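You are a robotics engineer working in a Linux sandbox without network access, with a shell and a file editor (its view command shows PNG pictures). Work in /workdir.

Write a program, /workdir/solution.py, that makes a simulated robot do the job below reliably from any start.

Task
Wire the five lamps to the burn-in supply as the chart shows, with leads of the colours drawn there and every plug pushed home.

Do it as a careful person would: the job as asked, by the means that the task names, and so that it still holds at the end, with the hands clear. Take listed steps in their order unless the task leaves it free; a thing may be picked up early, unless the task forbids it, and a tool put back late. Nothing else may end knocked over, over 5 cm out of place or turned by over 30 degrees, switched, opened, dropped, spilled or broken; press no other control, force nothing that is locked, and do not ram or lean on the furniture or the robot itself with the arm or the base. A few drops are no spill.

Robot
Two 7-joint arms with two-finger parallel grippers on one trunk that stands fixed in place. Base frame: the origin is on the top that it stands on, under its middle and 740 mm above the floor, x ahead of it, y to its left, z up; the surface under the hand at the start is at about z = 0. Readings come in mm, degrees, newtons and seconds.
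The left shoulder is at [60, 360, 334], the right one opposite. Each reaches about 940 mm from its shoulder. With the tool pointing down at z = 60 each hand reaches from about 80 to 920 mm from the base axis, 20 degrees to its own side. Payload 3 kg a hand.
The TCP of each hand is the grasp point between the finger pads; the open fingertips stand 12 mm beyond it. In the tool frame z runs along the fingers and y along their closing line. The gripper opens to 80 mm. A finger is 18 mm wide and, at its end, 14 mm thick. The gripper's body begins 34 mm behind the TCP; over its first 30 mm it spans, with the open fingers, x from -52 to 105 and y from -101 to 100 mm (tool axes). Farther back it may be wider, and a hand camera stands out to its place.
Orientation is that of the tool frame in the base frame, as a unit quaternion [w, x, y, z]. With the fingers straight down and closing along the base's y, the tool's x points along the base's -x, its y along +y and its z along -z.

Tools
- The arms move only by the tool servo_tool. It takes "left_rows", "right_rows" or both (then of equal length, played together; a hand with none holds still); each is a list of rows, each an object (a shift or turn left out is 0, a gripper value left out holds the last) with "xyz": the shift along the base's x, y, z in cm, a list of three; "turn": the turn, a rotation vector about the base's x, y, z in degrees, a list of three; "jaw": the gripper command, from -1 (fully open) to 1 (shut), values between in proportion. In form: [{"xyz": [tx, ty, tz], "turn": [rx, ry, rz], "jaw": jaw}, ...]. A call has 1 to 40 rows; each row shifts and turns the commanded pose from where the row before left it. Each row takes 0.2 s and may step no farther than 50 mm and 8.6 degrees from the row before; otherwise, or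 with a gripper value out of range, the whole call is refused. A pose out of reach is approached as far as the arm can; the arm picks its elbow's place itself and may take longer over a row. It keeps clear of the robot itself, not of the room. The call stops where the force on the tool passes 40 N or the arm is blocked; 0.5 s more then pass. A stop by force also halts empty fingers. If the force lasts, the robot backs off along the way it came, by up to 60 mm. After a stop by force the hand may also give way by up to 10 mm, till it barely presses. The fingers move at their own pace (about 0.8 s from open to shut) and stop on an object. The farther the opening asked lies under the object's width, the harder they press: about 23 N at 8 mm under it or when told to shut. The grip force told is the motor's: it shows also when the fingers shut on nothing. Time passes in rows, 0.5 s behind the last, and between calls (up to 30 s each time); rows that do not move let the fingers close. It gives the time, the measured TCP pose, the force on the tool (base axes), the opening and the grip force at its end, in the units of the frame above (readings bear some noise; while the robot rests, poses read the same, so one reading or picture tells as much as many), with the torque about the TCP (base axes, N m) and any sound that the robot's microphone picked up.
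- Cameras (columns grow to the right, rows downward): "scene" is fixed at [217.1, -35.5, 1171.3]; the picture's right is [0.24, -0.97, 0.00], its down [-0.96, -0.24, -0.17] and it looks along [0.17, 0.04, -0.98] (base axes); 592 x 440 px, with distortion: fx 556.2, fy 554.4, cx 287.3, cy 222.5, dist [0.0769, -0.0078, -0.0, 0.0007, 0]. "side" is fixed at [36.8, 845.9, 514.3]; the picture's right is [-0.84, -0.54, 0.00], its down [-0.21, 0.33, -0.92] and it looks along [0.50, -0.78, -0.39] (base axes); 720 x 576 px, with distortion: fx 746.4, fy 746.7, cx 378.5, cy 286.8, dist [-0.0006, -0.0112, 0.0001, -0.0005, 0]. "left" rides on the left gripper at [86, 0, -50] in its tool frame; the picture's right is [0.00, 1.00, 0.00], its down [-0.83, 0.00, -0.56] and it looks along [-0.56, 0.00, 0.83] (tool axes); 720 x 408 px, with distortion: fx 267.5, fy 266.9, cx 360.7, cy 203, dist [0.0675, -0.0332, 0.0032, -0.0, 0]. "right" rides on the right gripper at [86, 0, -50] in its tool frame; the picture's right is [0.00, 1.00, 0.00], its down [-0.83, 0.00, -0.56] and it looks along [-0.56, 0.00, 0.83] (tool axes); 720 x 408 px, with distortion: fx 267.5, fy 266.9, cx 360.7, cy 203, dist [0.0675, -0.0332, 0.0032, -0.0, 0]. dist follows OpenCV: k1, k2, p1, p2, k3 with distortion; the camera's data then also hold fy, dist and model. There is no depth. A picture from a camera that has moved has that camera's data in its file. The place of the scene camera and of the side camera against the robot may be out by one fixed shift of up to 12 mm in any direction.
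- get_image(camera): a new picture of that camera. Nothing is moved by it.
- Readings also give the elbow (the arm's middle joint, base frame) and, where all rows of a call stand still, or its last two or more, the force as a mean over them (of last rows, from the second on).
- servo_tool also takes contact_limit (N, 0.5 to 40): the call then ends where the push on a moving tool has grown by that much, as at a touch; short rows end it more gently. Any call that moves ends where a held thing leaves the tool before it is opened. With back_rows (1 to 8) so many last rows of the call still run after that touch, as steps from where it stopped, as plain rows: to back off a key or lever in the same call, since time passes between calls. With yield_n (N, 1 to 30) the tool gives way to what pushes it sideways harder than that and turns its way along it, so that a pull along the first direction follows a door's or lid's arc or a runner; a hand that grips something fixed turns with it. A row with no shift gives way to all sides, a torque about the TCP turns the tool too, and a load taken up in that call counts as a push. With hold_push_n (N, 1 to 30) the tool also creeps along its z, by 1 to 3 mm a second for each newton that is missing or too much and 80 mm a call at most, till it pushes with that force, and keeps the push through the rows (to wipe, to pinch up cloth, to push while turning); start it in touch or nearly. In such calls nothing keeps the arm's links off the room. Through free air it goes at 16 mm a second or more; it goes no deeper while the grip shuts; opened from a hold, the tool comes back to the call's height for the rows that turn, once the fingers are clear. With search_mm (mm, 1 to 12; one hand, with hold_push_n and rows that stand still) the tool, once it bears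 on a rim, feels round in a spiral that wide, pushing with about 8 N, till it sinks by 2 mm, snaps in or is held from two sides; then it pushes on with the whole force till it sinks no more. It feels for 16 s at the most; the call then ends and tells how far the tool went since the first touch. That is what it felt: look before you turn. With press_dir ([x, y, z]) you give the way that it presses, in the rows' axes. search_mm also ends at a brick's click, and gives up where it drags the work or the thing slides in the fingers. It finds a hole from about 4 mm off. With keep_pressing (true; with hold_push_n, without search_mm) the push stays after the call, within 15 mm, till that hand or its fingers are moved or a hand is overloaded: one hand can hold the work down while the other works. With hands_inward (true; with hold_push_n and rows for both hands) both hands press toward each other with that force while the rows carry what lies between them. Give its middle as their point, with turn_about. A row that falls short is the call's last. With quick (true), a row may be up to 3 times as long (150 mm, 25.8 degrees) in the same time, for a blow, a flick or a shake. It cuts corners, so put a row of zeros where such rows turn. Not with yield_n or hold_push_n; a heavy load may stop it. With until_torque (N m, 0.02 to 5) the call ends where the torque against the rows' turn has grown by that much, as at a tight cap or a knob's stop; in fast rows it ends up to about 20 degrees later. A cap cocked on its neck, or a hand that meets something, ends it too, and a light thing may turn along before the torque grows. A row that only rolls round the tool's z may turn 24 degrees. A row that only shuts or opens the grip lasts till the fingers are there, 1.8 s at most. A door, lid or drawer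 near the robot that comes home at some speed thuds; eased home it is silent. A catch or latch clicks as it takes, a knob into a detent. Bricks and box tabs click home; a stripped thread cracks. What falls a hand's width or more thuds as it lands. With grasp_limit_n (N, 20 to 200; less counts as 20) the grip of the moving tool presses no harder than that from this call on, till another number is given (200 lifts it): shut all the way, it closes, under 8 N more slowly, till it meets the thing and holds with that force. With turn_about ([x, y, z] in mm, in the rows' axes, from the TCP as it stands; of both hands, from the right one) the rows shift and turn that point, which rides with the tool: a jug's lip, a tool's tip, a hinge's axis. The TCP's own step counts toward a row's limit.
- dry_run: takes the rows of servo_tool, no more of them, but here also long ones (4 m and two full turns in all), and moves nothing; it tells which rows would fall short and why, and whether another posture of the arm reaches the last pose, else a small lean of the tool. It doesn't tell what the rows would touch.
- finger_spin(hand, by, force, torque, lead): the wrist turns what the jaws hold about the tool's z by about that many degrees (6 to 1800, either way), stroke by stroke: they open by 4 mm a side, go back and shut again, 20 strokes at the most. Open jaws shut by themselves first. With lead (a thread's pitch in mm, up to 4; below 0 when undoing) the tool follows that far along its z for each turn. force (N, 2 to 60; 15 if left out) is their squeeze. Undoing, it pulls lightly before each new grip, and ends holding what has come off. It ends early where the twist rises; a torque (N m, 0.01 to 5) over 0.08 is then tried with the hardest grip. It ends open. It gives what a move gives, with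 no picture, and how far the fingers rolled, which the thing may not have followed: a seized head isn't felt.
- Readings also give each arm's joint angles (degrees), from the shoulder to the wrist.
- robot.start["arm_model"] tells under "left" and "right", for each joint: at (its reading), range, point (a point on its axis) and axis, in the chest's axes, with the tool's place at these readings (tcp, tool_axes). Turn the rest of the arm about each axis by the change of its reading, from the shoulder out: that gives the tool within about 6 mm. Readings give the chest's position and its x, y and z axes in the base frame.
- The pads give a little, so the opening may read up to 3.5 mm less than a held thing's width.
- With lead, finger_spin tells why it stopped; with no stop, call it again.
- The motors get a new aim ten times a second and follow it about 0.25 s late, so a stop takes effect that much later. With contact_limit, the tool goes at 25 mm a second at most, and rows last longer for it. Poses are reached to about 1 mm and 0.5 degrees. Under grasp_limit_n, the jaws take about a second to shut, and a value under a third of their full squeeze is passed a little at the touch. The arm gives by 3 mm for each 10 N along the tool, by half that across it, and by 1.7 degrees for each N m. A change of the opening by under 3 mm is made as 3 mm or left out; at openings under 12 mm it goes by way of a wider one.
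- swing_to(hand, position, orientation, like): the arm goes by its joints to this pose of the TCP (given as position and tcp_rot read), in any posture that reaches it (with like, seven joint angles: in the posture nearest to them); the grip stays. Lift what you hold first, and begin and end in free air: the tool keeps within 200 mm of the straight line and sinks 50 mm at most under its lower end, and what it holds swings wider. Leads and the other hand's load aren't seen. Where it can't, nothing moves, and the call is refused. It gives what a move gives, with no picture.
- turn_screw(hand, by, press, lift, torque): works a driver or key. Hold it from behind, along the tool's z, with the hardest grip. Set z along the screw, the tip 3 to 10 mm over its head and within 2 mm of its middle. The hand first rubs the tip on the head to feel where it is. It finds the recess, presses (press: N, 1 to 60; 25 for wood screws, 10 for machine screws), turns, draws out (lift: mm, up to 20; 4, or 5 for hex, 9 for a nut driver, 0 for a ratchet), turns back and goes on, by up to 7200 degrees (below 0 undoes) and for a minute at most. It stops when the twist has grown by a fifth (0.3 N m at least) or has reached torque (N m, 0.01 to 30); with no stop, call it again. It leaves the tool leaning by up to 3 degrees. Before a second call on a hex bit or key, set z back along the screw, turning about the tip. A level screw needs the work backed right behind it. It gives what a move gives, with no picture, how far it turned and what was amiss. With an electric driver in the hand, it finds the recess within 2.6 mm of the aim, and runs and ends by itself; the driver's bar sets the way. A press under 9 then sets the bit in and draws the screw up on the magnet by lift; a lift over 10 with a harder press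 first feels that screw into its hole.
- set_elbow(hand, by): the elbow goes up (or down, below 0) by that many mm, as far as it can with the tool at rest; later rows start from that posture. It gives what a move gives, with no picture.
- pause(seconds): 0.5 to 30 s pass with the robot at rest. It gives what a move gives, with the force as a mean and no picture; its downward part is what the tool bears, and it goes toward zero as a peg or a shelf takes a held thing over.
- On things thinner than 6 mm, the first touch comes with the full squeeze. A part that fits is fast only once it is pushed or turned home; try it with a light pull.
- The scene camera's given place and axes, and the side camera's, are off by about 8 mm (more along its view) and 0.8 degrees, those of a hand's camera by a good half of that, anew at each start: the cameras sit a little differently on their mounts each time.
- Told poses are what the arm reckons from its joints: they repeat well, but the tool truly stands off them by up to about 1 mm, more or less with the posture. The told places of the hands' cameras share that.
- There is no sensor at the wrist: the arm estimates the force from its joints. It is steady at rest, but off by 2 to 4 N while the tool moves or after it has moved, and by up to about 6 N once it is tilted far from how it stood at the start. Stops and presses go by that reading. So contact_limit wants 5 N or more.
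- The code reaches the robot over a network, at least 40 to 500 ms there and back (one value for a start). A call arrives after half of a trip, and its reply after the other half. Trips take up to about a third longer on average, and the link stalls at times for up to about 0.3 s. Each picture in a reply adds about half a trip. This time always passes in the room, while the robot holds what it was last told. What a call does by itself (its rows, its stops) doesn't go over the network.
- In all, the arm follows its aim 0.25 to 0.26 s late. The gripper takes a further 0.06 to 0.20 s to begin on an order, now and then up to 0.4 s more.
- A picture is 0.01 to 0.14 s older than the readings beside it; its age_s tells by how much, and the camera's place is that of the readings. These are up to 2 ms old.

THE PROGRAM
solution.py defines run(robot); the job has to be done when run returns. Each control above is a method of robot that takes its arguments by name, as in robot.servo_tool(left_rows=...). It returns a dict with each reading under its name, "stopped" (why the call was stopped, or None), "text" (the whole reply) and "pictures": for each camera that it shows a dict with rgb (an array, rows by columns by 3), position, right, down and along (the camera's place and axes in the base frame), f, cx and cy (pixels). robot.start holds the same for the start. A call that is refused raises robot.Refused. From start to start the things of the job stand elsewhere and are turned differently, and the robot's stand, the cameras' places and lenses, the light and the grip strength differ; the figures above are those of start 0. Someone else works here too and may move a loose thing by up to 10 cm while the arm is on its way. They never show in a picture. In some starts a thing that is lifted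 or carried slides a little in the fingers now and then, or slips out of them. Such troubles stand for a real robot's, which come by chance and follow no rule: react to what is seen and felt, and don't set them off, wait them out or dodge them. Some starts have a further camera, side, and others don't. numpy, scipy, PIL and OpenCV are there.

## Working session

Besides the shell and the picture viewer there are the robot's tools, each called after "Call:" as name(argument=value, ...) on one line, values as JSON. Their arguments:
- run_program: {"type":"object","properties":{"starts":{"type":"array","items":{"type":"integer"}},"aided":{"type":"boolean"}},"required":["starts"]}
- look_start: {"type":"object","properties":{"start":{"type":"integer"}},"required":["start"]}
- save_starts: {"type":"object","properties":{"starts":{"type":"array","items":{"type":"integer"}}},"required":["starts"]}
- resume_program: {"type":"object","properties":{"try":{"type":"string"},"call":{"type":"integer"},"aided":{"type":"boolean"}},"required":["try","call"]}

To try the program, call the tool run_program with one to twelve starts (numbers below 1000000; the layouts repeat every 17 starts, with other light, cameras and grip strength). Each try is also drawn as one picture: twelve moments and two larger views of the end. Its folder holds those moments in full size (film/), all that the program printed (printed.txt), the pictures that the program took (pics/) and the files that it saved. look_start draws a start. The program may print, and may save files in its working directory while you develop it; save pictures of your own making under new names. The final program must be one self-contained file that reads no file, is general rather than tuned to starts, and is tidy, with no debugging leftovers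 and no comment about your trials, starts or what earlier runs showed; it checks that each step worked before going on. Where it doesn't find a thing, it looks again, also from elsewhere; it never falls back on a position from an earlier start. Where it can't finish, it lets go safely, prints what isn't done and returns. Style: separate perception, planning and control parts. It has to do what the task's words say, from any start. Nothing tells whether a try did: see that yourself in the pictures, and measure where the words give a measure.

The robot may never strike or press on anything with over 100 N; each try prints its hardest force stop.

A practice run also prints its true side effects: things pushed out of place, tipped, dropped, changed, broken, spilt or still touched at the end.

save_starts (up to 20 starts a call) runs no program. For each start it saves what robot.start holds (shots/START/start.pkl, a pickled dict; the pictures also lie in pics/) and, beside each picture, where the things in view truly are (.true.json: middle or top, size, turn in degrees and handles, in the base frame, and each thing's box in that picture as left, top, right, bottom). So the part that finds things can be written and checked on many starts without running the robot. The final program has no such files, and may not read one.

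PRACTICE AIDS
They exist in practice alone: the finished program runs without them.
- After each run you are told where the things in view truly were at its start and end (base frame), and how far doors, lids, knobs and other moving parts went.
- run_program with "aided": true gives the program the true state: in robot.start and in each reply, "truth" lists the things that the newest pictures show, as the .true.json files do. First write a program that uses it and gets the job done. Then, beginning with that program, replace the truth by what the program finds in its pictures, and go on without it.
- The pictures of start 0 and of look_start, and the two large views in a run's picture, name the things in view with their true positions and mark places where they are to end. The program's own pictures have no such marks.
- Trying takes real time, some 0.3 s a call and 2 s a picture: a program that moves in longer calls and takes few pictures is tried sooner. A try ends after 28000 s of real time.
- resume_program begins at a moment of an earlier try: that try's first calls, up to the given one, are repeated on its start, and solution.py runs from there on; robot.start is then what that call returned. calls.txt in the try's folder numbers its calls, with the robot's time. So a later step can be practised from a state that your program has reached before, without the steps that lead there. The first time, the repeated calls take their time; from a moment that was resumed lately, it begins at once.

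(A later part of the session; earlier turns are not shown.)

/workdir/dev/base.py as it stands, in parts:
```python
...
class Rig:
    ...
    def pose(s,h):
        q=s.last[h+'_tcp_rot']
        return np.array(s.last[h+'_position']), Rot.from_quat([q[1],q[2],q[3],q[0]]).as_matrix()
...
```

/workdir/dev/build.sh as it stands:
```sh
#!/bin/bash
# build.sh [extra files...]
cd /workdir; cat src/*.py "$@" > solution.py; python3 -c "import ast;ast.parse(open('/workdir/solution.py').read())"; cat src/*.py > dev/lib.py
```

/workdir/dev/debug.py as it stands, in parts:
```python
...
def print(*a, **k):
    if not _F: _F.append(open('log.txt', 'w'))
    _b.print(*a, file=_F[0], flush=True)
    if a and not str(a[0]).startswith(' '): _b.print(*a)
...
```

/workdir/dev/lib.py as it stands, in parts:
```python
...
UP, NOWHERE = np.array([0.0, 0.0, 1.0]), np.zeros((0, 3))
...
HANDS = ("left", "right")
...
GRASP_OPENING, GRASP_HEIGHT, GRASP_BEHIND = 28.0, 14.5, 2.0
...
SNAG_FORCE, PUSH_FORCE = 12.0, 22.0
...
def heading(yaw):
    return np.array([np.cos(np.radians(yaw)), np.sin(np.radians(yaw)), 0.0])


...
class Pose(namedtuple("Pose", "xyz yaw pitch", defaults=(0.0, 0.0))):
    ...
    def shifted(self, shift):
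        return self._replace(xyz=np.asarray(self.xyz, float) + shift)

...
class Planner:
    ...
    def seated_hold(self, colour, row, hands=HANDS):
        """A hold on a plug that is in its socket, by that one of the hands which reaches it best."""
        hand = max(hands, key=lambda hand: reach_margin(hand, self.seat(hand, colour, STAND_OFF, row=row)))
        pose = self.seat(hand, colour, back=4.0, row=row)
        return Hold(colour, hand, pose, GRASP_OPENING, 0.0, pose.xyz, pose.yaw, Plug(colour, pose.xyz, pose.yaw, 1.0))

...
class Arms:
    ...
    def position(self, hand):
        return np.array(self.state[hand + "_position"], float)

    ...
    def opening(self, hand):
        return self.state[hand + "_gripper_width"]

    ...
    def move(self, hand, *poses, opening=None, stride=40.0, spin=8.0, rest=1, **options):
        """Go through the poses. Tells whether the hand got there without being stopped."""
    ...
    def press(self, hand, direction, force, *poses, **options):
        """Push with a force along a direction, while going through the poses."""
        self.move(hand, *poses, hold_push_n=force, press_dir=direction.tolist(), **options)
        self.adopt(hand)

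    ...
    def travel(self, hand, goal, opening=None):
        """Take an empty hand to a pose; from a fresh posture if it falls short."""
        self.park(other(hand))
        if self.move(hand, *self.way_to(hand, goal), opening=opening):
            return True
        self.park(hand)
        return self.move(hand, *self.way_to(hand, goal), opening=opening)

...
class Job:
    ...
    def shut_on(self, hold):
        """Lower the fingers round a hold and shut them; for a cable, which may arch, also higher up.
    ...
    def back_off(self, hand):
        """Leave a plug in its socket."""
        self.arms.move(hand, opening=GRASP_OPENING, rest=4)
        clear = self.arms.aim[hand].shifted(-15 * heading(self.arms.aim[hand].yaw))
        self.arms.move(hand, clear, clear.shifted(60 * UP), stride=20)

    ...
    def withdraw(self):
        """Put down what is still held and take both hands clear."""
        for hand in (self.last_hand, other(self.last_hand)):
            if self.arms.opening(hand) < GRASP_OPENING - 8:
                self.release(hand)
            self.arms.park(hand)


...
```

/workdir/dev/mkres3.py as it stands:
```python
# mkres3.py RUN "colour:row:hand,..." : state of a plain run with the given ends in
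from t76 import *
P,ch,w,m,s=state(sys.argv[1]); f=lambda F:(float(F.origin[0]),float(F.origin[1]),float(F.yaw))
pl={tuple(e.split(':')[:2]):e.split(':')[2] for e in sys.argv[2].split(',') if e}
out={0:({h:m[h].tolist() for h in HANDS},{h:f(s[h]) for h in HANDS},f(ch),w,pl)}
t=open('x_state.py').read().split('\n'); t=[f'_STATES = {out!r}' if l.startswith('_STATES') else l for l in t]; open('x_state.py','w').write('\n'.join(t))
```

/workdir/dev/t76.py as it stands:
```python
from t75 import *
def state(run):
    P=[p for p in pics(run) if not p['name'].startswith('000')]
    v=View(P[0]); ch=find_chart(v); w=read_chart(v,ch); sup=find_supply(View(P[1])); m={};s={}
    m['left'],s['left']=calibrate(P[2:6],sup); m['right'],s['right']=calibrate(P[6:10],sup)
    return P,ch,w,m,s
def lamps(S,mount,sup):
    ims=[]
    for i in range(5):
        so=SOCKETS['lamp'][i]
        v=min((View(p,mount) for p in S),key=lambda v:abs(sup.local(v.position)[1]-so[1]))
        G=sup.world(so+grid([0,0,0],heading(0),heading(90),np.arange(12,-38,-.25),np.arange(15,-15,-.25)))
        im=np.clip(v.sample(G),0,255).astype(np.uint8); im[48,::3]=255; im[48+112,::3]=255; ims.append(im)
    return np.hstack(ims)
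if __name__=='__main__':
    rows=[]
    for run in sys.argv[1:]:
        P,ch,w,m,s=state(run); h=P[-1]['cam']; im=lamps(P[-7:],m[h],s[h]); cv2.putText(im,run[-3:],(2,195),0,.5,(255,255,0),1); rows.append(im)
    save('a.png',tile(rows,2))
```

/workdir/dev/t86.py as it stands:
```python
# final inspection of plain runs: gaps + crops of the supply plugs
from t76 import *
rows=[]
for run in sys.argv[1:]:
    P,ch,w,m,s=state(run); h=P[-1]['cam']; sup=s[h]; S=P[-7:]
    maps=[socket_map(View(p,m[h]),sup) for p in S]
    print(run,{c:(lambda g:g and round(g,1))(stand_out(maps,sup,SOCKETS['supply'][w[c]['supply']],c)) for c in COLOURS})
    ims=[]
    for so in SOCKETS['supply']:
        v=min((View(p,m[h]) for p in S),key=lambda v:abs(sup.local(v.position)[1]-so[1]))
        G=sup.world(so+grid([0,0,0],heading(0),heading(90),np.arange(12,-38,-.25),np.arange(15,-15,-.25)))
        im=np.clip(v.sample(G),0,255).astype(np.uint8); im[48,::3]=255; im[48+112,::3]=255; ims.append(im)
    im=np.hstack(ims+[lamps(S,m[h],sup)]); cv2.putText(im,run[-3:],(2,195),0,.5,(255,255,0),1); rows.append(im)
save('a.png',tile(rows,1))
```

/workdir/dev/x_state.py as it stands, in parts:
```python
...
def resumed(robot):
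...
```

View /workdir/v/a.png

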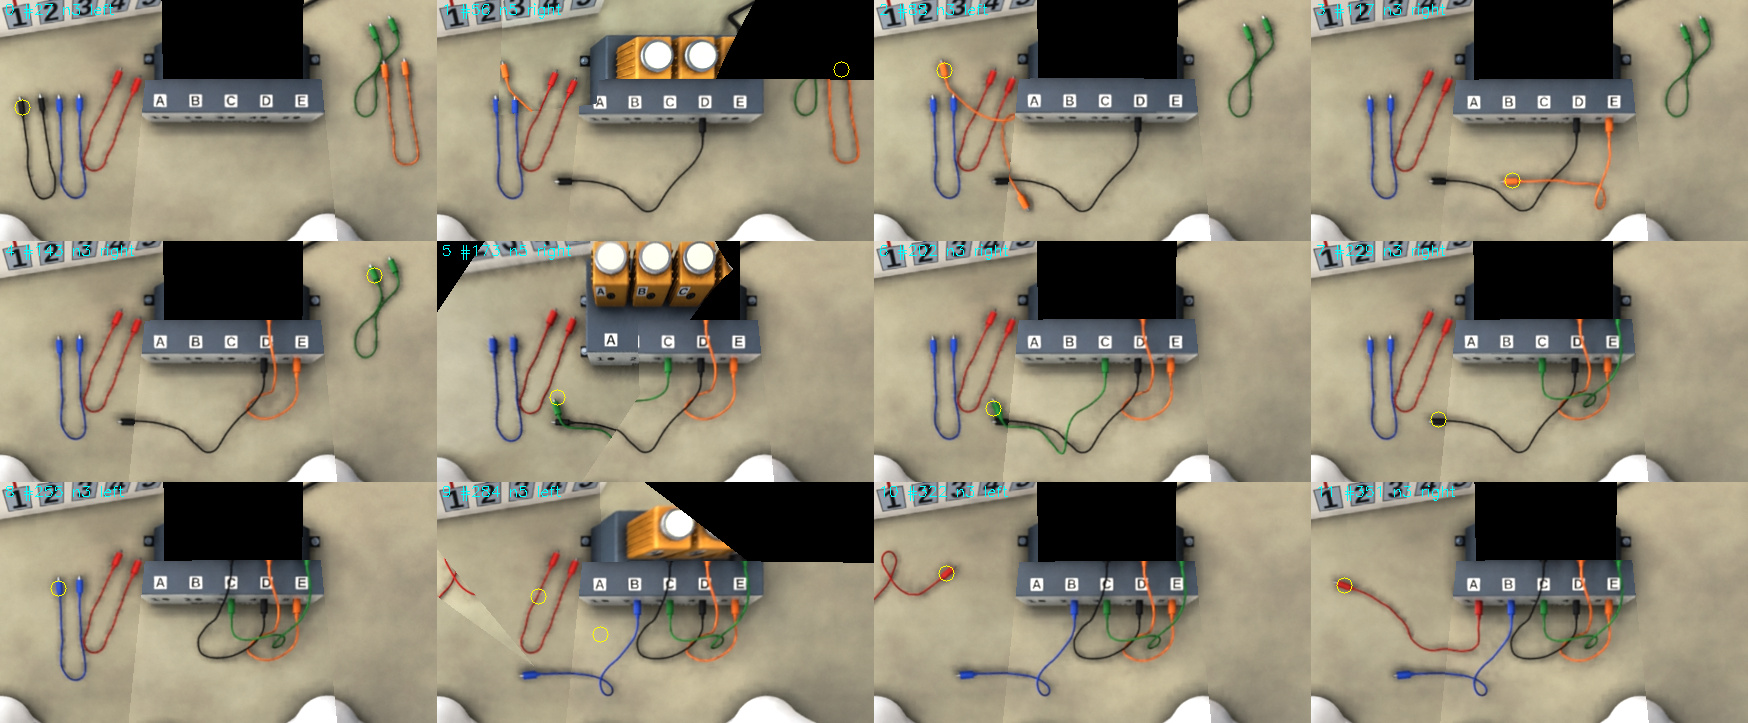

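Call:
run_program(starts=[378,379,380,381,382,386,387,389,400,401,402,406])

```text
start 378: the program ran to its end; ended at 1605 s after 458 calls; force stops 0; side effects: none; picture: runs/072_start378/film.png
truly, at the start (base frame, mm): red lead middle [217.0, 60.0, 3.0]; red plug middle [327.0, 107.0, 7.0], turned -77.0 degrees; red plug middle [337.0, 64.0, 7.0], turned -77.0 degrees; blue lead middle [410.0, 280.0, 3.0]; blue plug middle [524.0, 318.0, 7.0], turned -82.0 degrees; blue plug middle [530.0, 274.0, 7.0], turned -82.0 degrees; green lead middle [373.0, -334.0, 4.0]; green plug middle [472.0, -268.0, 7.0], turned -60.0 degrees; green plug middle [489.0, -303.0, 7.0], turned -68.0 degrees; black lead middle [398.0, 497.0, 3.0]; black plug middle [510.0, 452.0, 7.0], turned -123.0 degrees; black plug middle [486.0, 415.0, 7.0], turned -123.0 degrees; orange lead middle [318.0, -392.0, 4.0]; orange plug middle [440.0, -396.0, 7.0], turned -99.0 degrees; orange plug middle [427.0, -443.0, 7.0], turned -105.0 degrees; wiring chart middle [701.0, 306.0, 133.0], turned -86.0 degrees
truly, at the end (base frame, mm): red lead middle [317.0, 13.0, 42.0]; red plug middle [366.0, 80.0, 40.0], turned 90.0 degrees; red plug middle [446.0, 15.0, 98.0], turned 90.0 degrees; blue lead middle [319.0, 79.0, 39.0]; blue plug middle [446.0, 80.0, 98.0], turned 90.0 degrees; blue plug middle [366.0, 15.0, 40.0], turned -90.0 degrees; green lead middle [328.0, -81.0, 54.0]; green plug middle [366.0, -50.0, 40.0], turned 90.0 degrees; green plug middle [446.0, -180.0, 98.0], turned 90.0 degrees; black lead middle [318.0, -35.0, 57.0]; black plug middle [366.0, -115.0, 40.0], turned -90.0 degrees; black plug middle [446.0, -50.0, 98.0], turned 89.0 degrees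; orange lead middle [345.0, -195.0, 37.0]; orange plug middle [446.0, -115.0, 98.0], turned 90.0 degrees; orange plug middle [366.0, -180.0, 40.0], turned -90.0 degrees

start 379: the program ran to its end; ended at 1488 s after 474 calls; force stops 0; side effects: none; picture: runs/072_start379/film.png
truly, at the start (base frame, mm): red lead middle [237.0, 157.0, 3.0]; red plug middle [337.0, 224.0, 7.0], turned -67.0 degrees; red plug middle [354.0, 184.0, 7.0], turned -67.0 degrees; blue lead middle [280.0, 301.0, 3.0]; blue plug middle [399.0, 314.0, 7.0], turned -95.0 degrees; blue plug middle [396.0, 270.0, 7.0], turned -95.0 degrees; green lead middle [324.0, -279.0, 3.0]; green plug middle [447.0, -266.0, 7.0], turned -106.0 degrees; green plug middle [435.0, -308.0, 7.0], turned -107.0 degrees; black lead middle [293.0, 432.0, 3.0]; black plug middle [413.0, 443.0, 7.0], turned -95.0 degrees; black plug middle [409.0, 400.0, 7.0], turned -95.0 degrees; orange lead middle [306.0, -379.0, 3.0]; orange plug middle [426.0, -387.0, 7.0], turned -104.0 degrees; orange plug middle [415.0, -430.0, 7.0], turned -104.0 degrees; wiring chart middle [597.0, 272.0, 133.0], turned -82.0 degrees
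truly, at the end (base frame, mm): red lead middle [264.0, 21.0, 38.0]; red plug middle [316.0, 80.0, 40.0], turned -90.0 degrees; red plug middle [396.0, 15.0, 98.0], turned 83.0 degrees; blue lead middle [268.0, 84.0, 37.0]; blue plug middle [396.0, 80.0, 98.0], turned 91.0 degrees; blue plug middle [316.0, 15.0, 40.0], turned -90.0 degrees; green lead middle [270.0, -142.0, 41.0]; green plug middle [396.0, -180.0, 98.0], turned -90.0 degrees; green plug middle [316.0, -50.0, 40.0], turned -90.0 degrees; black lead middle [268.0, -37.0, 47.0]; black plug middle [316.0, -115.0, 40.0], turned -90.0 degrees; black plug middle [396.0, -50.0, 98.0], turned 88.0 degrees; orange lead middle [283.0, -188.0, 38.0]; orange plug middle [316.0, -180.0, 40.0], turned -90.0 degrees; orange plug middle [395.0, -115.0, 97.0], turned 90.0 degrees

start 380: the program ran to its end; ended at 3079 s after 1071 calls; force stops 2, the hardest at 40 N; side effects: none; picture: runs/072_start380/film.png
truly, at the start (base frame, mm): red lead middle [341.0, 216.0, 3.0]; red plug middle [464.0, 216.0, 7.0], turned -108.0 degrees; red plug middle [450.0, 174.0, 7.0], turned -108.0 degrees; blue lead middle [251.0, 250.0, 3.0]; blue plug middle [371.0, 256.0, 7.0], turned -98.0 degrees; blue plug middle [365.0, 212.0, 7.0], turned -98.0 degrees; green lead middle [307.0, -332.0, 3.0]; green plug middle [416.0, -281.0, 7.0], turned -76.0 degrees; green plug middle [426.0, -324.0, 7.0], turned -76.0 degrees; black lead middle [293.0, 391.0, 3.0]; black plug middle [404.0, 439.0, 7.0], turned -77.0 degrees; black plug middle [413.0, 396.0, 7.0], turned -77.0 degrees; orange lead middle [347.0, -446.0, 3.0]; orange plug middle [452.0, -386.0, 7.0], turned -70.0 degrees; orange plug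 middle [466.0, -427.0, 7.0], turned -70.0 degrees; wiring chart middle [670.0, 373.0, 133.0], turned -95.0 degrees
truly, at the end (base frame, mm): red lead middle [334.0, 71.0, 34.0]; red plug middle [366.0, 80.0, 40.0], turned -89.0 degrees; red plug middle [446.0, 15.0, 97.0], turned 90.0 degrees; blue lead middle [334.0, 72.0, 71.0]; blue plug middle [445.0, 80.0, 97.0], turned -118.0 degrees; blue plug middle [366.0, 15.0, 40.0], turned -90.0 degrees; green lead middle [304.0, -121.0, 50.0]; green plug middle [446.0, -180.0, 98.0], turned 89.0 degrees; green plug middle [365.0, -50.0, 40.0], turned 90.0 degrees; black lead middle [321.0, -41.0, 53.0]; black plug middle [366.0, -115.0, 40.0], turned -90.0 degrees; black plug middle [446.0, -50.0, 98.0], turned 90.0 degrees; orange lead middle [345.0, -198.0, 37.0]; orange plug middle [366.0, -180.0, 40.0], turned -90.0 degrees; orange plug middle [446.0, -115.0, 98.0], turned 90.0 degrees
Pressed, but not seen to be home in the supply: red

start 381: the program ran to its end; ended at 1337 s after 396 calls; force stops 0; side effects: none; picture: runs/072_start381/film.png
truly, at the start (base frame, mm): red lead middle [410.0, 177.0, 3.0]; red plug middle [514.0, 222.0, 7.0], turned -64.0 degrees; red plug middle [533.0, 183.0, 7.0], turned -64.0 degrees; blue lead middle [268.0, 258.0, 3.0]; blue plug middle [382.0, 296.0, 7.0], turned -82.0 degrees; blue plug middle [388.0, 252.0, 7.0], turned -82.0 degrees; green lead middle [349.0, -257.0, 3.0]; green plug middle [469.0, -269.0, 7.0], turned -106.0 degrees; green plug middle [457.0, -311.0, 7.0], turned -106.0 degrees; black lead middle [285.0, 352.0, 3.0]; black plug middle [402.0, 380.0, 7.0], turned -87.0 degrees; black plug middle [404.0, 337.0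, 7.0], turned -87.0 degrees; orange lead middle [427.0, -369.0, 3.0]; orange plug middle [537.0, -319.0, 7.0], turned -76.0 degrees; orange plug middle [547.0, -362.0, 7.0], turned -76.0 degrees; wiring chart middle [712.0, 343.0, 133.0], turned -90.0 degrees
truly, at the end (base frame, mm): red lead middle [308.0, 31.0, 38.0]; red plug middle [366.0, 80.0, 40.0], turned -90.0 degrees; red plug middle [446.0, 15.0, 98.0], turned 79.0 degrees; blue lead middle [325.0, 84.0, 37.0]; blue plug middle [446.0, 80.0, 98.0], turned 90.0 degrees; blue plug middle [366.0, 15.0, 40.0], turned -90.0 degrees; green lead middle [332.0, -78.0, 53.0]; green plug middle [446.0, -180.0, 98.0], turned -90.0 degrees; green plug middle [366.0, -50.0, 40.0], turned 90.0 degrees; black lead middle [311.0, -52.0, 36.0]; black plug middle [366.0, -115.0, 40.0], turned -90.0 degrees; black plug middle [446.0, -50.0, 98.0], turned 90.0 degrees; orange lead middle [323.0, -102.0, 54.0]; orange plug middle [446.0, -115.0, 98.0], turned 90.0 degrees; orange plug middle [366.0, -180.0, 40.0], turned -90.0 degrees

start 382: the program ran to its end; ended at 1407 s after 467 calls; force stops 0; side effects: none; picture: runs/072_start382/film.png
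truly, at the start (base frame, mm): red lead middle [228.0, 95.0, 3.0]; red plug middle [306.0, 187.0, 7.0], turned -51.0 degrees; red plug middle [334.0, 152.0, 7.0], turned -51.0 degrees; blue lead middle [297.0, 226.0, 3.0]; blue plug middle [395.0, 296.0, 7.0], turned -65.0 degrees; blue plug middle [413.0, 256.0, 7.0], turned -65.0 degrees; green lead middle [459.0, -267.0, 3.0]; green plug middle [583.0, -268.0, 7.0], turned -122.0 degrees; green plug middle [559.0, -306.0, 7.0], turned -122.0 degrees; black lead middle [263.0, 437.0, 3.0]; black plug middle [380.0, 406.0, 7.0], turned -116.0 degrees; black plug middle [361.0, 366.0, 7.0], turned -116.0 degrees; orange lead middle [323.0, -461.0, 3.0]; orange plug middle [430.0, -407.0, 7.0], turned -74.0 degrees; orange plug middle [443.0, -449.0, 7.0], turned -74.0 degrees; wiring chart middle [690.0, 354.0, 133.0], turned -97.0 degrees
truly, at the end (base frame, mm): red lead middle [328.0, 11.0, 41.0]; red plug middle [446.0, 15.0, 98.0], turned 90.0 degrees; red plug middle [366.0, 80.0, 40.0], turned -90.0 degrees; blue lead middle [318.0, 79.0, 39.0]; blue plug middle [446.0, 80.0, 98.0], turned 90.0 degrees; blue plug middle [366.0, 15.0, 40.0], turned -90.0 degrees; green lead middle [322.0, -133.0, 37.0]; green plug middle [445.0, -180.0, 96.0], turned 134.0 degrees; green plug middle [366.0, -50.0, 40.0], turned -90.0 degrees; black lead middle [313.0, -39.0, 45.0]; black plug middle [366.0, -115.0, 40.0], turned -90.0 degrees; black plug middle [446.0, -50.0, 98.0], turned 89.0 degrees; orange lead middle [336.0, -191.0, 38.0]; orange plug middle [365.0, -180.0, 39.0], turned -90.0 degrees; orange plug middle [446.0, -115.0, 97.0], turned 88.0 degrees

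start 386: the program ran to its end; ended at 1243 s after 393 calls; force stops 1, the hardest at 40 N; side effects: none; picture: runs/072_start386/film.png
truly, at the start (base frame, mm): red lead middle [253.0, 232.0, 3.0]; red plug middle [365.0, 189.0, 7.0], turned -122.0 degrees; red plug middle [342.0, 151.0, 7.0], turned -122.0 degrees; blue lead middle [357.0, 241.0, 3.0]; blue plug middle [469.0, 232.0, 7.0], turned -91.0 degrees; blue plug middle [468.0, 188.0, 7.0], turned -91.0 degrees; green lead middle [482.0, -444.0, 3.0]; green plug middle [574.0, -367.0, 7.0], turned -60.0 degrees; green plug middle [595.0, -405.0, 7.0], turned -60.0 degrees; black lead middle [363.0, 465.0, 3.0]; black plug middle [470.0, 411.0, 7.0], turned -127.0 degrees; black plug middle [444.0, 376.0, 7.0], turned -127.0 degrees; orange lead middle [296.0, -419.0, 3.0]; orange plug middle [414.0, -391.0, 7.0], turned -87.0 degrees; orange plug middle [416.0, -435.0, 7.0], turned -87.0 degrees; wiring chart middle [679.0, 313.0, 133.0], turned -91.0 degrees
truly, at the end (base frame, mm): red lead middle [323.0, 14.0, 36.0]; red plug middle [446.0, 15.0, 98.0], turned -96.0 degrees; red plug middle [366.0, 80.0, 40.0], turned 90.0 degrees; blue lead middle [316.0, 89.0, 41.0]; blue plug middle [366.0, 15.0, 40.0], turned -90.0 degrees; blue plug middle [446.0, 80.0, 98.0], turned 90.0 degrees; green lead middle [308.0, -146.0, 37.0]; green plug middle [366.0, -50.0, 40.0], turned -90.0 degrees; green plug middle [446.0, -180.0, 98.0], turned -90.0 degrees; black lead middle [323.0, -40.0, 36.0]; black plug middle [366.0, -115.0, 40.0], turned -90.0 degrees; black plug middle [446.0, -50.0, 98.0], turned 89.0 degrees; orange lead middle [344.0, -196.0, 37.0]; orange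 plug middle [366.0, -180.0, 40.0], turned -90.0 degrees; orange plug middle [446.0, -115.0, 98.0], turned 89.0 degrees

start 387: the program ran to its end; ended at 1372 s after 429 calls; force stops 0; side effects: none; picture: runs/072_start387/film.png
truly, at the start (base frame, mm): red lead middle [357.0, 307.0, 4.0]; red plug middle [470.0, 280.0, 7.0], turned -114.0 degrees; red plug middle [462.0, 240.0, 7.0], turned -114.0 degrees; blue lead middle [394.0, 365.0, 4.0]; blue plug middle [514.0, 383.0, 7.0], turned -92.0 degrees; blue plug middle [509.0, 340.0, 7.0], turned -94.0 degrees; green lead middle [443.0, -277.0, 3.0]; green plug middle [542.0, -209.0, 7.0], turned -66.0 degrees; green plug middle [559.0, -249.0, 7.0], turned -66.0 degrees; black lead middle [262.0, 425.0, 3.0]; black plug middle [370.0, 479.0, 7.0], turned -74.0 degrees; black plug middle [382.0, 436.0, 7.0], turned -74.0 degrees; orange lead middle [440.0, -384.0, 3.0]; orange plug middle [543.0, -322.0, 7.0], turned -70.0 degrees; orange plug middle [559.0, -364.0, 7.0], turned -70.0 degrees; wiring chart middle [671.0, 449.0, 133.0], turned -96.0 degrees
truly, at the end (base frame, mm): red lead middle [340.0, 147.0, 44.0]; red plug middle [446.0, 65.0, 98.0], turned -90.0 degrees; red plug middle [366.0, 130.0, 40.0], turned -90.0 degrees; blue lead middle [319.0, 137.0, 71.0]; blue plug middle [446.0, 130.0, 98.0], turned -98.0 degrees; blue plug middle [366.0, 65.0, 40.0], turned -90.0 degrees; green lead middle [311.0, -101.0, 41.0]; green plug middle [446.0, -130.0, 98.0], turned 90.0 degrees; green plug middle [366.0, 0.0, 40.0], turned -90.0 degrees; black lead middle [324.0, 11.0, 40.0]; black plug middle [366.0, -65.0, 40.0], turned -90.0 degrees; black plug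 middle [446.0, 0.0, 98.0], turned 28.0 degrees; orange lead middle [342.0, -146.0, 37.0]; orange plug middle [366.0, -130.0, 40.0], turned -90.0 degrees; orange plug middle [446.0, -65.0, 98.0], turned 90.0 degrees

start 389: the program ran to its end; ended at 1502 s after 462 calls; force stops 1, the hardest at 40 N; side effects: none; picture: runs/072_start389/film.png
truly, at the start (base frame, mm): red lead middle [282.0, 126.0, 4.0]; red plug middle [406.0, 101.0, 7.0], turned -113.0 degrees; red plug middle [374.0, 59.0, 7.0], turned -107.0 degrees; blue lead middle [262.0, 157.0, 3.0]; blue plug middle [378.0, 189.0, 7.0], turned -85.0 degrees; blue plug middle [381.0, 144.0, 7.0], turned -87.0 degrees; green lead middle [386.0, -461.0, 4.0]; green plug middle [493.0, -421.0, 7.0], turned -73.0 degrees; green plug middle [506.0, -463.0, 7.0], turned -73.0 degrees; black lead middle [288.0, 360.0, 3.0]; black plug middle [408.0, 356.0, 7.0], turned -102.0 degrees; black plug middle [398.0, 313.0, 7.0], turned -103.0 degrees; orange lead middle [305.0, -431.0, 3.0]; orange plug middle [425.0, -434.0, 7.0], turned -102.0 degrees; orange plug middle [416.0, -477.0, 7.0], turned -102.0 degrees; wiring chart middle [553.0, 274.0, 133.0], turned -93.0 degrees
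truly, at the end (base frame, mm): red lead middle [287.0, -11.0, 45.0]; red plug middle [316.0, -20.0, 40.0], turned 90.0 degrees; red plug middle [396.0, -85.0, 97.0], turned -90.0 degrees; blue lead middle [274.0, -6.0, 44.0]; blue plug middle [316.0, -85.0, 40.0], turned -90.0 degrees; blue plug middle [396.0, -20.0, 98.0], turned -84.0 degrees; green lead middle [267.0, -255.0, 35.0]; green plug middle [396.0, -280.0, 98.0], turned 90.0 degrees; green plug middle [316.0, -150.0, 40.0], turned -90.0 degrees; black lead middle [273.0, -143.0, 36.0]; black plug middle [316.0, -215.0, 40.0], turned -90.0 degrees; black plug middle [396.0, -150.0, 98.0], turned 80.0 degrees; orange lead middle [293.0, -219.0, 62.0]; orange plug middle [396.0, -215.0, 98.0], turned -81.0 degrees; orange plug middle [315.0, -280.0, 40.0], turned -101.0 degrees

start 400: the program ran to its end; ended at 1833 s after 568 calls; force stops 1, the hardest at 40 N; side effects: none; picture: runs/072_start400/film.png
truly, at the start (base frame, mm): red lead middle [311.0, 131.0, 3.0]; red plug middle [429.0, 106.0, 7.0], turned -112.0 degrees; red plug middle [412.0, 66.0, 7.0], turned -112.0 degrees; blue lead middle [253.0, 204.0, 3.0]; blue plug middle [369.0, 231.0, 7.0], turned -87.0 degrees; blue plug middle [372.0, 188.0, 7.0], turned -90.0 degrees; green lead middle [429.0, -466.0, 3.0]; green plug middle [525.0, -466.0, 7.0], turned -68.0 degrees; green plug middle [542.0, -506.0, 7.0], turned -68.0 degrees; black lead middle [252.0, 275.0, 3.0]; black plug middle [366.0, 313.0, 7.0], turned -82.0 degrees; black plug middle [372.0, 270.0, 7.0], turned -82.0 degrees; orange lead middle [329.0, -526.0, 3.0]; orange plug middle [444.0, -489.0, 7.0], turned -83.0 degrees;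 orange plug middle [449.0, -533.0, 7.0], turned -83.0 degrees; wiring chart middle [636.0, 228.0, 133.0], turned -81.0 degrees
truly, at the end (base frame, mm): red lead middle [290.0, -5.0, 40.0]; red plug middle [316.0, -20.0, 40.0], turned 90.0 degrees; red plug middle [396.0, -85.0, 98.0], turned 90.0 degrees; blue lead middle [260.0, -21.0, 40.0]; blue plug middle [396.0, -20.0, 98.0], turned 92.0 degrees; blue plug middle [316.0, -85.0, 40.0], turned -90.0 degrees; green lead middle [272.0, -241.0, 89.0]; green plug middle [396.0, -280.0, 98.0], turned -77.0 degrees; green plug middle [316.0, -150.0, 40.0], turned -89.0 degrees; black lead middle [274.0, -224.0, 85.0]; black plug middle [315.0, -216.0, 40.0], turned -89.0 degrees; black plug middle [396.0, -150.0, 98.0], turned 90.0 degrees; orange lead middle [290.0, -248.0, 39.0]; orange plug middle [396.0, -215.0, 98.0], turned 90.0 degrees; orange plug middle [316.0, -280.0, 40.0], turned 87.0 degrees

start 401: the program ran to its end; ended at 1361 s after 417 calls; force stops 0; side effects: none; picture: runs/072_start401/film.png
truly, at the start (base frame, mm): red lead middle [407.0, 241.0, 3.0]; red plug middle [520.0, 290.0, 7.0], turned -87.0 degrees; red plug middle [522.0, 246.0, 7.0], turned -87.0 degrees; blue lead middle [280.0, 275.0, 4.0]; blue plug middle [387.0, 329.0, 7.0], turned -70.0 degrees; blue plug middle [400.0, 288.0, 7.0], turned -74.0 degrees; green lead middle [463.0, -309.0, 3.0]; green plug middle [582.0, -328.0, 7.0], turned -110.0 degrees; green plug middle [567.0, -370.0, 7.0], turned -110.0 degrees; black lead middle [340.0, 352.0, 3.0]; black plug middle [433.0, 428.0, 7.0], turned -61.0 degrees; black plug middle [455.0, 390.0, 7.0], turned -61.0 degrees;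 orange lead middle [374.0, -275.0, 4.0]; orange plug middle [491.0, -314.0, 7.0], turned -128.0 degrees; orange plug middle [464.0, -348.0, 7.0], turned -128.0 degrees; wiring chart middle [692.0, 317.0, 133.0], turned -96.0 degrees
truly, at the end (base frame, mm): red lead middle [340.0, 86.0, 39.0]; red plug middle [446.0, 15.0, 98.0], turned 90.0 degrees; red plug middle [366.0, 80.0, 40.0], turned -90.0 degrees; blue lead middle [323.0, 77.0, 41.0]; blue plug middle [446.0, 80.0, 98.0], turned 90.0 degrees; blue plug middle [366.0, 15.0, 40.0], turned -90.0 degrees; green lead middle [308.0, -146.0, 37.0]; green plug middle [366.0, -50.0, 40.0], turned -90.0 degrees; green plug middle [446.0, -180.0, 98.0], turned -90.0 degrees; black lead middle [324.0, -45.0, 35.0]; black plug middle [366.0, -115.0, 40.0], turned -90.0 degrees; black plug middle [446.0, -50.0, 98.0], turned 88.0 degrees; orange lead middle [345.0, -196.0, 41.0]; orange plug middle [446.0, -115.0, 98.0], turned 90.0 degrees; orange plug middle [366.0, -180.0, 40.0], turned 90.0 degrees

start 402: the program ran to its end; ended at 1748 s after 515 calls; force stops 0; side effects: none; picture: runs/072_start402/film.png
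truly, at the start (base frame, mm): red lead middle [257.0, 167.0, 4.0]; red plug middle [360.0, 226.0, 7.0], turned -74.0 degrees; red plug middle [373.0, 184.0, 7.0], turned -74.0 degrees; blue lead middle [168.0, 155.0, 3.0]; blue plug middle [279.0, 199.0, 7.0], turned -79.0 degrees; blue plug middle [288.0, 156.0, 7.0], turned -79.0 degrees; green lead middle [314.0, -265.0, 4.0]; green plug middle [421.0, -290.0, 7.0], turned -123.0 degrees; green plug middle [420.0, -336.0, 7.0], turned -119.0 degrees; black lead middle [355.0, 253.0, 3.0]; black plug middle [448.0, 278.0, 7.0], turned -53.0 degrees; black plug middle [475.0, 243.0, 7.0], turned -53.0 degrees; orange lead middle [372.0, -308.0, 3.0]; orange plug middle [483.0, -355.0, 7.0], turned -124.0 degrees; orange plug middle [458.0, -391.0, 7.0], turned -123.0 degrees; wiring chart middle [636.0, 306.0, 133.0], turned -86.0 degrees
truly, at the end (base frame, mm): red lead middle [259.0, 18.0, 38.0]; red plug middle [396.0, 15.0, 98.0], turned 90.0 degrees; red plug middle [316.0, 80.0, 40.0], turned 90.0 degrees; blue lead middle [272.0, 27.0, 45.0]; blue plug middle [396.0, 80.0, 98.0], turned 108.0 degrees; blue plug middle [316.0, 15.0, 40.0], turned 87.0 degrees; green lead middle [277.0, -143.0, 55.0]; green plug middle [316.0, -50.0, 40.0], turned -90.0 degrees; green plug middle [396.0, -180.0, 98.0], turned 90.0 degrees; black lead middle [303.0, -36.0, 52.0]; black plug middle [316.0, -115.0, 40.0], turned -90.0 degrees; black plug middle [396.0, -50.0, 98.0], turned -90.0 degrees; orange lead middle [290.0, -193.0, 39.0]; orange plug middle [316.0, -180.0, 40.0], turned -90.0 degrees; orange plug middle [396.0, -115.0, 98.0], turned 90.0 degrees

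start 406: the program ran to its end; ended at 1646 s after 542 calls; force stops 0; side effects: none; picture: runs/072_start406/film.png
truly, at the start (base frame, mm): red lead middle [282.0, 126.0, 4.0]; red plug middle [406.0, 101.0, 7.0], turned -113.0 degrees; red plug middle [374.0, 59.0, 7.0], turned -107.0 degrees; blue lead middle [262.0, 157.0, 3.0]; blue plug middle [378.0, 189.0, 7.0], turned -85.0 degrees; blue plug middle [381.0, 144.0, 7.0], turned -87.0 degrees; green lead middle [386.0, -461.0, 4.0]; green plug middle [493.0, -421.0, 7.0], turned -73.0 degrees; green plug middle [506.0, -463.0, 7.0], turned -73.0 degrees; black lead middle [288.0, 360.0, 3.0]; black plug middle [408.0, 356.0, 7.0], turned -102.0 degrees; black plug middle [398.0, 313.0, 7.0], turned -103.0 degrees; orange lead middle [305.0, -431.0, 3.0]; orange plug middle [425.0, -434.0, 7.0], turned -102.0 degrees; orange plug middle [416.0, -477.0, 7.0], turned -102.0 degrees; wiring chart middle [553.0, 274.0, 133.0], turned -93.0 degrees
truly, at the end (base frame, mm): red lead middle [283.0, -10.0, 39.0]; red plug middle [316.0, -20.0, 40.0], turned 90.0 degrees; red plug middle [396.0, -85.0, 98.0], turned -90.0 degrees; blue lead middle [270.0, -6.0, 50.0]; blue plug middle [316.0, -85.0, 40.0], turned -90.0 degrees; blue plug middle [396.0, -20.0, 98.0], turned 71.0 degrees; green lead middle [306.0, -159.0, 65.0]; green plug middle [396.0, -280.0, 98.0], turned -90.0 degrees; green plug middle [316.0, -150.0, 40.0], turned -91.0 degrees; black lead middle [278.0, -135.0, 41.0]; black plug middle [316.0, -215.0, 40.0], turned -90.0 degrees; black plug middle [396.0, -150.0, 98.0], turned 36.0 degrees; orange lead middle [263.0, -251.0, 48.0]; orange plug middle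 [396.0, -215.0, 98.0], turned 90.0 degrees; orange plug middle [316.0, -280.0, 40.0], turned -84.0 degrees
```

```bash
cd /workdir/dev; python3 t86.py 072_start379 072_start380 072_start382 072_start389 072_start400; tail -32 ../runs/072_start382/calls.txt | tr '\n' ';'
```

```text
072_start379 {'red': -0.5, 'orange': -0.4, 'green': -0.3, 'blue': -0.4, 'black': -0.6}
072_start380 {'red': 10.2, 'orange': 1.4, 'green': 1.6, 'blue': 1.5, 'black': 1.2}
072_start382 {'red': -0.3, 'orange': -1.8, 'green': -1.2, 'blue': -0.7, 'black': -1.0}
072_start389 {'red': 0.3, 'orange': -0.9, 'green': -0.4, 'blue': -0.4, 'black': -0.9}
072_start400 {'red': -0.3, 'orange': 0.1, 'green': 0.1, 'blue': -0.1, 'black': 0.1}
436 1335.1 s servo_tool;437 1337.0 s servo_tool;438 1339.0 s servo_tool;439 1340.6 s servo_tool;440 1342.5 s servo_tool;441 1346.1 s swing_to;442 1353.4 s servo_tool;443 1354.8 s servo_tool;444 1356.1 s servo_tool;445 1359.5 s servo_tool;446 1361.8 s servo_tool;447 1363.6 s servo_tool;448 1365.7 s servo_tool;449 1367.3 s servo_tool;450 1370.2 s servo_tool;451 1371.7 s servo_tool;452 1373.0 s servo_tool;453 1376.5 s servo_tool;454 1378.9 s servo_tool;455 1380.7 s servo_tool;456 1382.8 s servo_tool;457 1384.5 s servo_tool;458 1387.5 s servo_tool;459 1388.9 s servo_tool;460 1390.2 s servo_tool;461 1393.6 s servo_tool;462 1396.0 s servo_tool;463 1397.9 s servo_tool;464 1400.4 s servo_tool;465 1402.0 s servo_tool;466 1403.8 s servo_tool;467 1406.8 s swing_to;
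```

View /workdir/v/a.png

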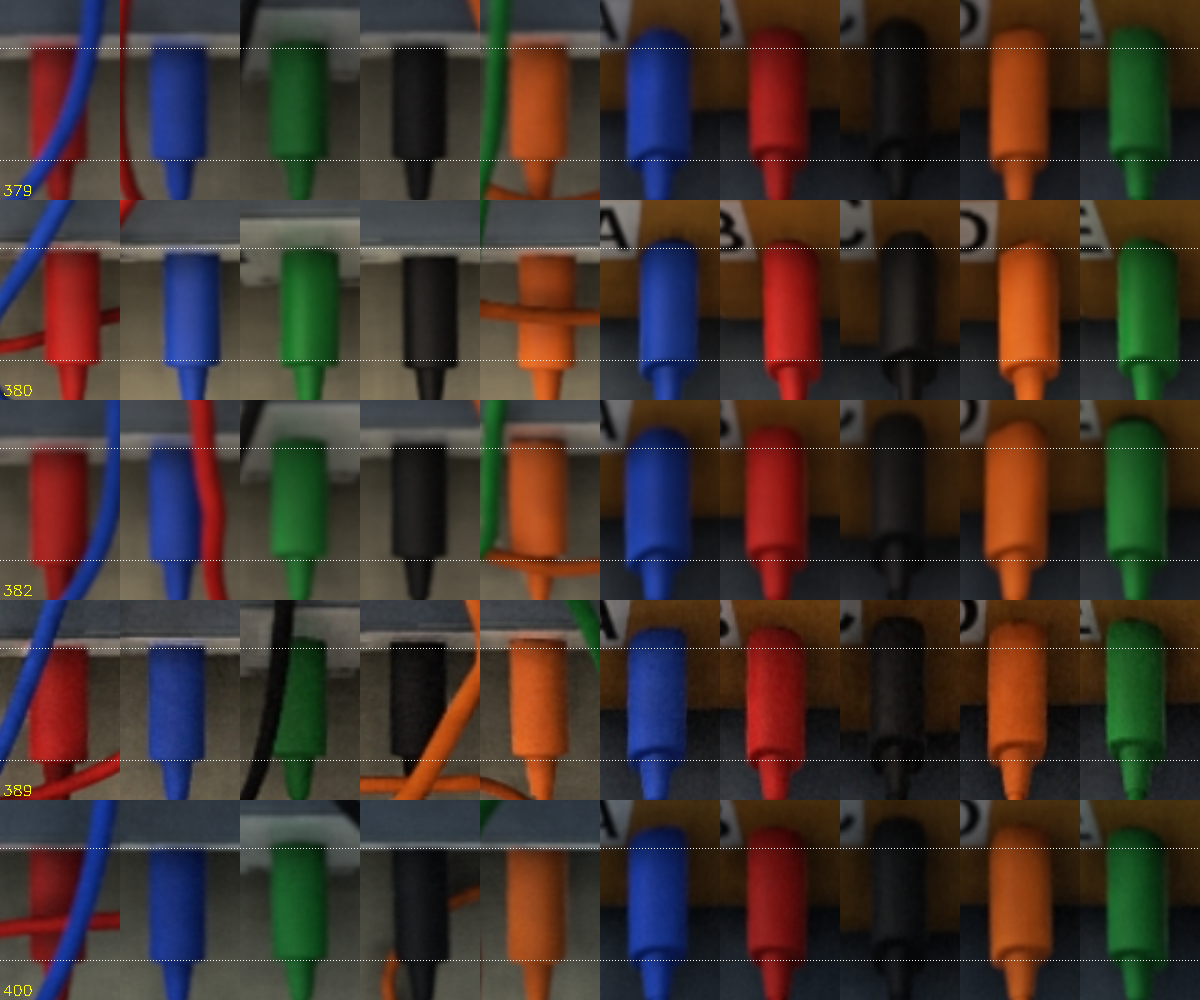

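```bash
cd /workdir/dev; cat > t91.py <<'EOF'
from t76 import *
np.set_printoptions(precision=1,suppress=True)
for run in sys.argv[1:]:
    P,ch,w,m,s=state(run)
    print(run[-3:],P[-1]['cam'],*[f"| {h[0]} {s[h].origin[:2]} {s[h].yaw:.2f} {m[h]}" for h in HANDS])
EOF
python3 t91.py 072_start380 072_start382 072_start379 072_start389 072_start400 072_start381 072_start378 071_start372; sed -n '/^def calibrate/,/^def [a-z_]*(.*XXXX/p' ../src/11_supply.py | head -80
```

```text
380 right | l [381.3 -50.4] 0.17 [-2.8  0.7 -6.1 -0.4 -0.1  0.4] | r [381.3 -50.1] 0.44 [-4.3  1.8  4.1  0.1  0.7 -0.9]
382 right | l [380.4 -50.5] -0.18 [ 1.2 -1.2  1.1 -0.1 -0.8 -0. ] | r [380.  -49.3] -0.65 [ 4.9 -5.9  2.4 -0.1 -0.7  0.2]
379 right | l [330.3 -49.5] -0.17 [ 2.9 -1.5  2.4 -0.2  0.1 -0.3] | r [329.7 -51. ] -0.13 [ 0.4 -0.1 -7.7 -0.4  0.1  0.5]
389 right | l [ 330.4 -149.5] -0.08 [ 3.4  1.6 -2.2 -0.1  0.6 -0.3] | r [ 329.  -149.5] -0.45 [ 3.5  1.2  1.9 -0.2 -0.3  0.1]
400 right | l [ 329.2 -150.2] -0.15 [ 2.  -0.4 -3.7  0.1  0.1  0.1] | r [ 329.  -150.5] -0.05 [ 3.3  5.3 15.5  0.  -0.1  0.1]
381 right | l [380.4 -50.2] 0.04 [ 2.9 -4.2 -0.6 -0.2  0.5  0.1] | r [379.4 -50. ] -0.15 [-0.8  0.2 -0.5  0.  -0.5  0.1]
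378 right | l [380.5 -48.9] -0.33 [-2.6 -2.  10.9 -0.8  0.  -0.1] | r [379.7 -50.9] 0.16 [ 0.  -3.2 -7.4 -0.2 -0.4 -0.2]
372 right | l [ 330.  -149.7] 0.13 [-0.1 -2.1  3.5 -0.3  0.1  0. ] | r [ 328.4 -151.1] -0.18 [-0.2  8.9 -2.6  0.   0.3  0.5]
def calibrate(pictures, supply):
    """A hand camera's mount and the supply's frame, fitted to the sockets in its pictures; or None."""
    sockets = np.vstack(list(SOCKETS.values()))
    guess = np.r_[np.zeros(6), supply.origin[:2], supply.yaw]
    for reach in (20.0, 6.0, 3.0):
        mount, supply = guess[:6], Frame(*guess[6:])
        sightings = []
        for picture in pictures:
            view = View(picture, mount)
            found = [(socket, find_socket(view, supply, socket, reach)) for socket in sockets]
            found = [(socket, view.project(place)) for socket, place in found if place is not None]
            if len(found) >= 2:
                sightings.append((picture, *map(np.array, zip(*found))))
        if len(sightings) < 3:
            return None

        def misses(values):
            frame = Frame(*values[6:])
            errors = [(View(picture, values[:6]).project(frame.world(points)) - pixels).ravel()
                      for picture, points, pixels in sightings]
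            return np.concatenate(errors + [values[:3] / 20, values[3:6] / 2])

        fit = least_squares(misses, guess, loss="soft_l1", f_scale=0.5)
        guess = fit.x
    errors = np.abs(fit.fun[:-6])
    if len(errors) < 30 or np.median(errors) > 0.8:
        return None
    return guess[:6], Frame(*guess[6:])
```

```bash
cd /workdir/dev; python3 mkres3.py 072_start382 red:supply:left,blue:supply:left,blue:lamp:left,red:lamp:left,black:supply:left,black:lamp:left,green:supply:right,green:lamp:right,orange:supply:right,orange:lamp:right; cat > x_tilt.py <<'EOF'


def run(robot):
    job = resumed(robot); arms = job.arms
    def tell(tag, colour):
        t = robot.get_image(camera="scene").get("truth") or []
        t2 = robot.get_image(camera=hand).get("truth") or []
        seen = {str({k: v for k, v in e.items() if k in ("middle", "size", "turn")}) for e in list(t) + list(t2) if e["name"] == colour + " plug"}
        print(tag, np.round(arms.position(hand), 1), arms.state[hand + "_contact_force"], *sorted(seen))
    for end in (("green", "lamp"), ("orange", "supply")):
        hold = job.plan.seated_hold(*end); hand = hold.hand; axis = heading(hold.yaw)
        arms.travel(hand, hold.pose.shifted(65 * UP), opening=hold.opening)
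        if end[0] == "green":
            print(str(robot.get_image(camera=hand).get("truth"))[:500])
        tell("before", end[0])
        job.shut_on(hold); tell("shut", end[0])
        arms.press(hand, axis, PUSH_FORCE, rest=6); tell("pressed", end[0])
        arms.move(hand, opening=GRASP_OPENING, rest=4); tell("open", end[0])
        job.back_off(hand); tell("off", end[0])
    job.withdraw()
EOF
cd ..; dev/build.sh dev/x_state.py dev/x_tilt.py dev/debug.py; f=$(ls shots/*/pics/*.true.json 2>/dev/null | head -1); head -c 600 $f
```

```text
{"time_s": 0.0, "things": [{"name": "red lead", "centre": [230.0, 157.0, 3.0], "corners": [[329.0, 147.0, 7.0], [323.0, 190.0, 7.0], [146.0, 161.0, 2.0], [149.0, 132.0, 2.0]], "top_z": 7.0}, {"name": "red plug", "centre": [345.0, 193.0, 7.0], "size": [14.0, 14.0, 48.0], "yaw": -83.0, "tilt": 90, "foot_top_z": [0.0, 14.0]}, {"name": "red plug", "centre": [350.0, 149.0, 7.0], "size": [14.0, 14.0, 48.0], "yaw": -83.0, "tilt": 90, "foot_top_z": [0.0, 14.0]}, {"name": "blue lead", "centre": [259.0, 241.0, 3.0], "corners": [[355.0, 266.0, 7.0], [335.0, 305.0, 7.0], [182.0, 215.0, 2.0], [196.0, 188.0
```

Call:
resume_program(try="072_start382", call=467, aided=true)

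```text
start 382: the program ran to its end; ended at 1470 s after 44 calls; force stops 0; side effects: none; picture: runs/073_start382/film.png
truly, at the start (base frame, mm): red lead middle [228.0, 95.0, 3.0]; red plug middle [306.0, 187.0, 7.0], turned -51.0 degrees; red plug middle [334.0, 152.0, 7.0], turned -51.0 degrees; blue lead middle [297.0, 226.0, 3.0]; blue plug middle [395.0, 296.0, 7.0], turned -65.0 degrees; blue plug middle [413.0, 256.0, 7.0], turned -65.0 degrees; green lead middle [459.0, -267.0, 3.0]; green plug middle [583.0, -268.0, 7.0], turned -122.0 degrees; green plug middle [559.0, -306.0, 7.0], turned -122.0 degrees; black lead middle [263.0, 437.0, 3.0]; black plug middle [380.0, 406.0, 7.0], turned -116.0 degrees; black plug middle [361.0, 366.0, 7.0], turned -116.0 degrees; orange lead middle [323.0, -461.0, 3.0]; orange plug middle [430.0, -407.0, 7.0], turned -74.0 degrees; orange plug middle [443.0, -449.0, 7.0], turned -74.0 degrees; wiring chart middle [690.0, 354.0, 133.0], turned -97.0 degrees
truly, at the end (base frame, mm): red lead middle [328.0, 11.0, 41.0]; red plug middle [446.0, 15.0, 98.0], turned 90.0 degrees; red plug middle [366.0, 80.0, 40.0], turned -90.0 degrees; blue lead middle [318.0, 79.0, 39.0]; blue plug middle [446.0, 80.0, 98.0], turned 90.0 degrees; blue plug middle [366.0, 15.0, 40.0], turned -90.0 degrees; green lead middle [322.0, -133.0, 36.0]; green plug middle [444.0, -180.0, 96.0], turned 146.0 degrees; green plug middle [366.0, -50.0, 40.0], turned -90.0 degrees; black lead middle [313.0, -39.0, 45.0]; black plug middle [366.0, -115.0, 40.0], turned -90.0 degrees; black plug middle [446.0, -50.0, 98.0], turned 89.0 degrees; orange lead middle [333.0, -189.0, 47.0]; orange plug middle [366.0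, -180.0, 40.0], turned -90.0 degrees; orange plug middle [445.0, -116.0, 97.0], turned 90.0 degrees
[{'name': 'red lead', 'centre': [328.0, 11.0, 41.0], 'corners': [[424.0, 15.0, 98.0], [344.0, 80.0, 40.0], [281.0, 42.0, 14.0], [317.0, -49.0, 3.0]], 'top_z': 99.0}, {'name': 'red plug', 'centre': [446.0, 15.0, 98.0], 'size': [14.0, 14.0, 48.0], 'yaw': 90.0, 'tilt': 90, 'foot_top_z': [90.0, 106.0]}, {'name': 'red plug', 'centre': [366.0, 80.0, 40.0], 'size': [14.0, 14.0, 48.0], 'yaw': -90.0, 'tilt': 90, 'foot_top_z': [33.0, 47.0]}, {'name': 'blue lead', 'centre': [318.0, 79.0, 39.0], 'corners': 
before [ 438.3 -179.3  170.9] [-0.9, -0.8, 0.4] {'size': [14.0, 14.0, 48.0]}
shut [ 438.7 -180.1  105.8] [0.0, -0.6, 1.1] {'size': [14.0, 14.0, 48.0]}
pressed [ 439.1 -180.2  105.7] [-20.4, -3.6, 9.1] {'size': [14.0, 14.0, 48.0]}
open [ 438.9 -180.3  105.8] [0.2, 0.2, 0.6] {'size': [14.0, 14.0, 48.0]}
off [ 430.4 -180.1  165.7] [-0.3, 0.3, -0.3] {'size': [14.0, 14.0, 48.0]}
before [ 359.8 -181.   112.1] [-0.6, -0.3, -0.9] {'size': [14.0, 14.0, 48.0]}
shut [ 362.5 -179.9   51.6] [1.9, 3.9, 9.5] {'size': [14.0, 14.0, 48.0]}
pressed [ 363.  -180.2   51.8] [-23.7, 12.7, 15.8] {'size': [14.0, 14.0, 48.0]}
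open [ 363.3 -179.9   54.1] [0.6, -0.7, 0.9] {'size': [14.0, 14.0, 48.0]}
off [ 357.  -180.9  107.5] [-1.4, -0.8, -2.4] {'size': [14.0, 14.0, 48.0]}
real time 40 cpu 1
```

```bash
cd /workdir; dev/build.sh; cmp solution.py dev/final_rev17.py && echo restored
```

```text
restored
```

```bash
cd /workdir/dev; cat > x_tilt.py <<'EOF'


def run(robot):
    job = resumed(robot); arms = job.arms
    def tell(tag, colour, row):
        t = robot.get_image(camera=hand).get("truth") or []
        seen = [(e["centre"], e["tilt"], e["foot_top_z"]) for e in t if e["name"] == colour + " plug" and (e["centre"][2] > 70) == (row == "lamp")]
        print(tag, np.round(arms.position(hand), 1), arms.state[hand + "_contact_force"], arms.state[hand + "_torque"], arms.opening(hand), *seen, dict(arms.heard))
    for end in (("green", "lamp"),):
        hold = job.plan.seated_hold(*end); hand = hold.hand; axis = heading(hold.yaw)
        arms.travel(hand, hold.pose.shifted(65 * UP), opening=hold.opening)
        tell("before", *end)
        job.shut_on(hold); tell("shut", *end)
        arms.press(hand, axis, PUSH_FORCE, rest=6); tell("pressed", *end)
        for k in range(3):
            f = np.array(arms.state[hand + "_contact_force"]); f -= (f @ axis) * axis
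            arms.press(hand, axis, PUSH_FORCE, arms.aim[hand].shifted(0.2 * f), rest=4); tell("eased", *end)
        arms.move(hand, opening=GRASP_OPENING, rest=4); tell("open", *end)
        job.back_off(hand); tell("off", *end)
        robot.pause(seconds=20); tell("later", *end)
    job.withdraw()
EOF
cd ..; dev/build.sh dev/x_state.py dev/x_tilt.py dev/debug.py
```

```text
(no output)
```

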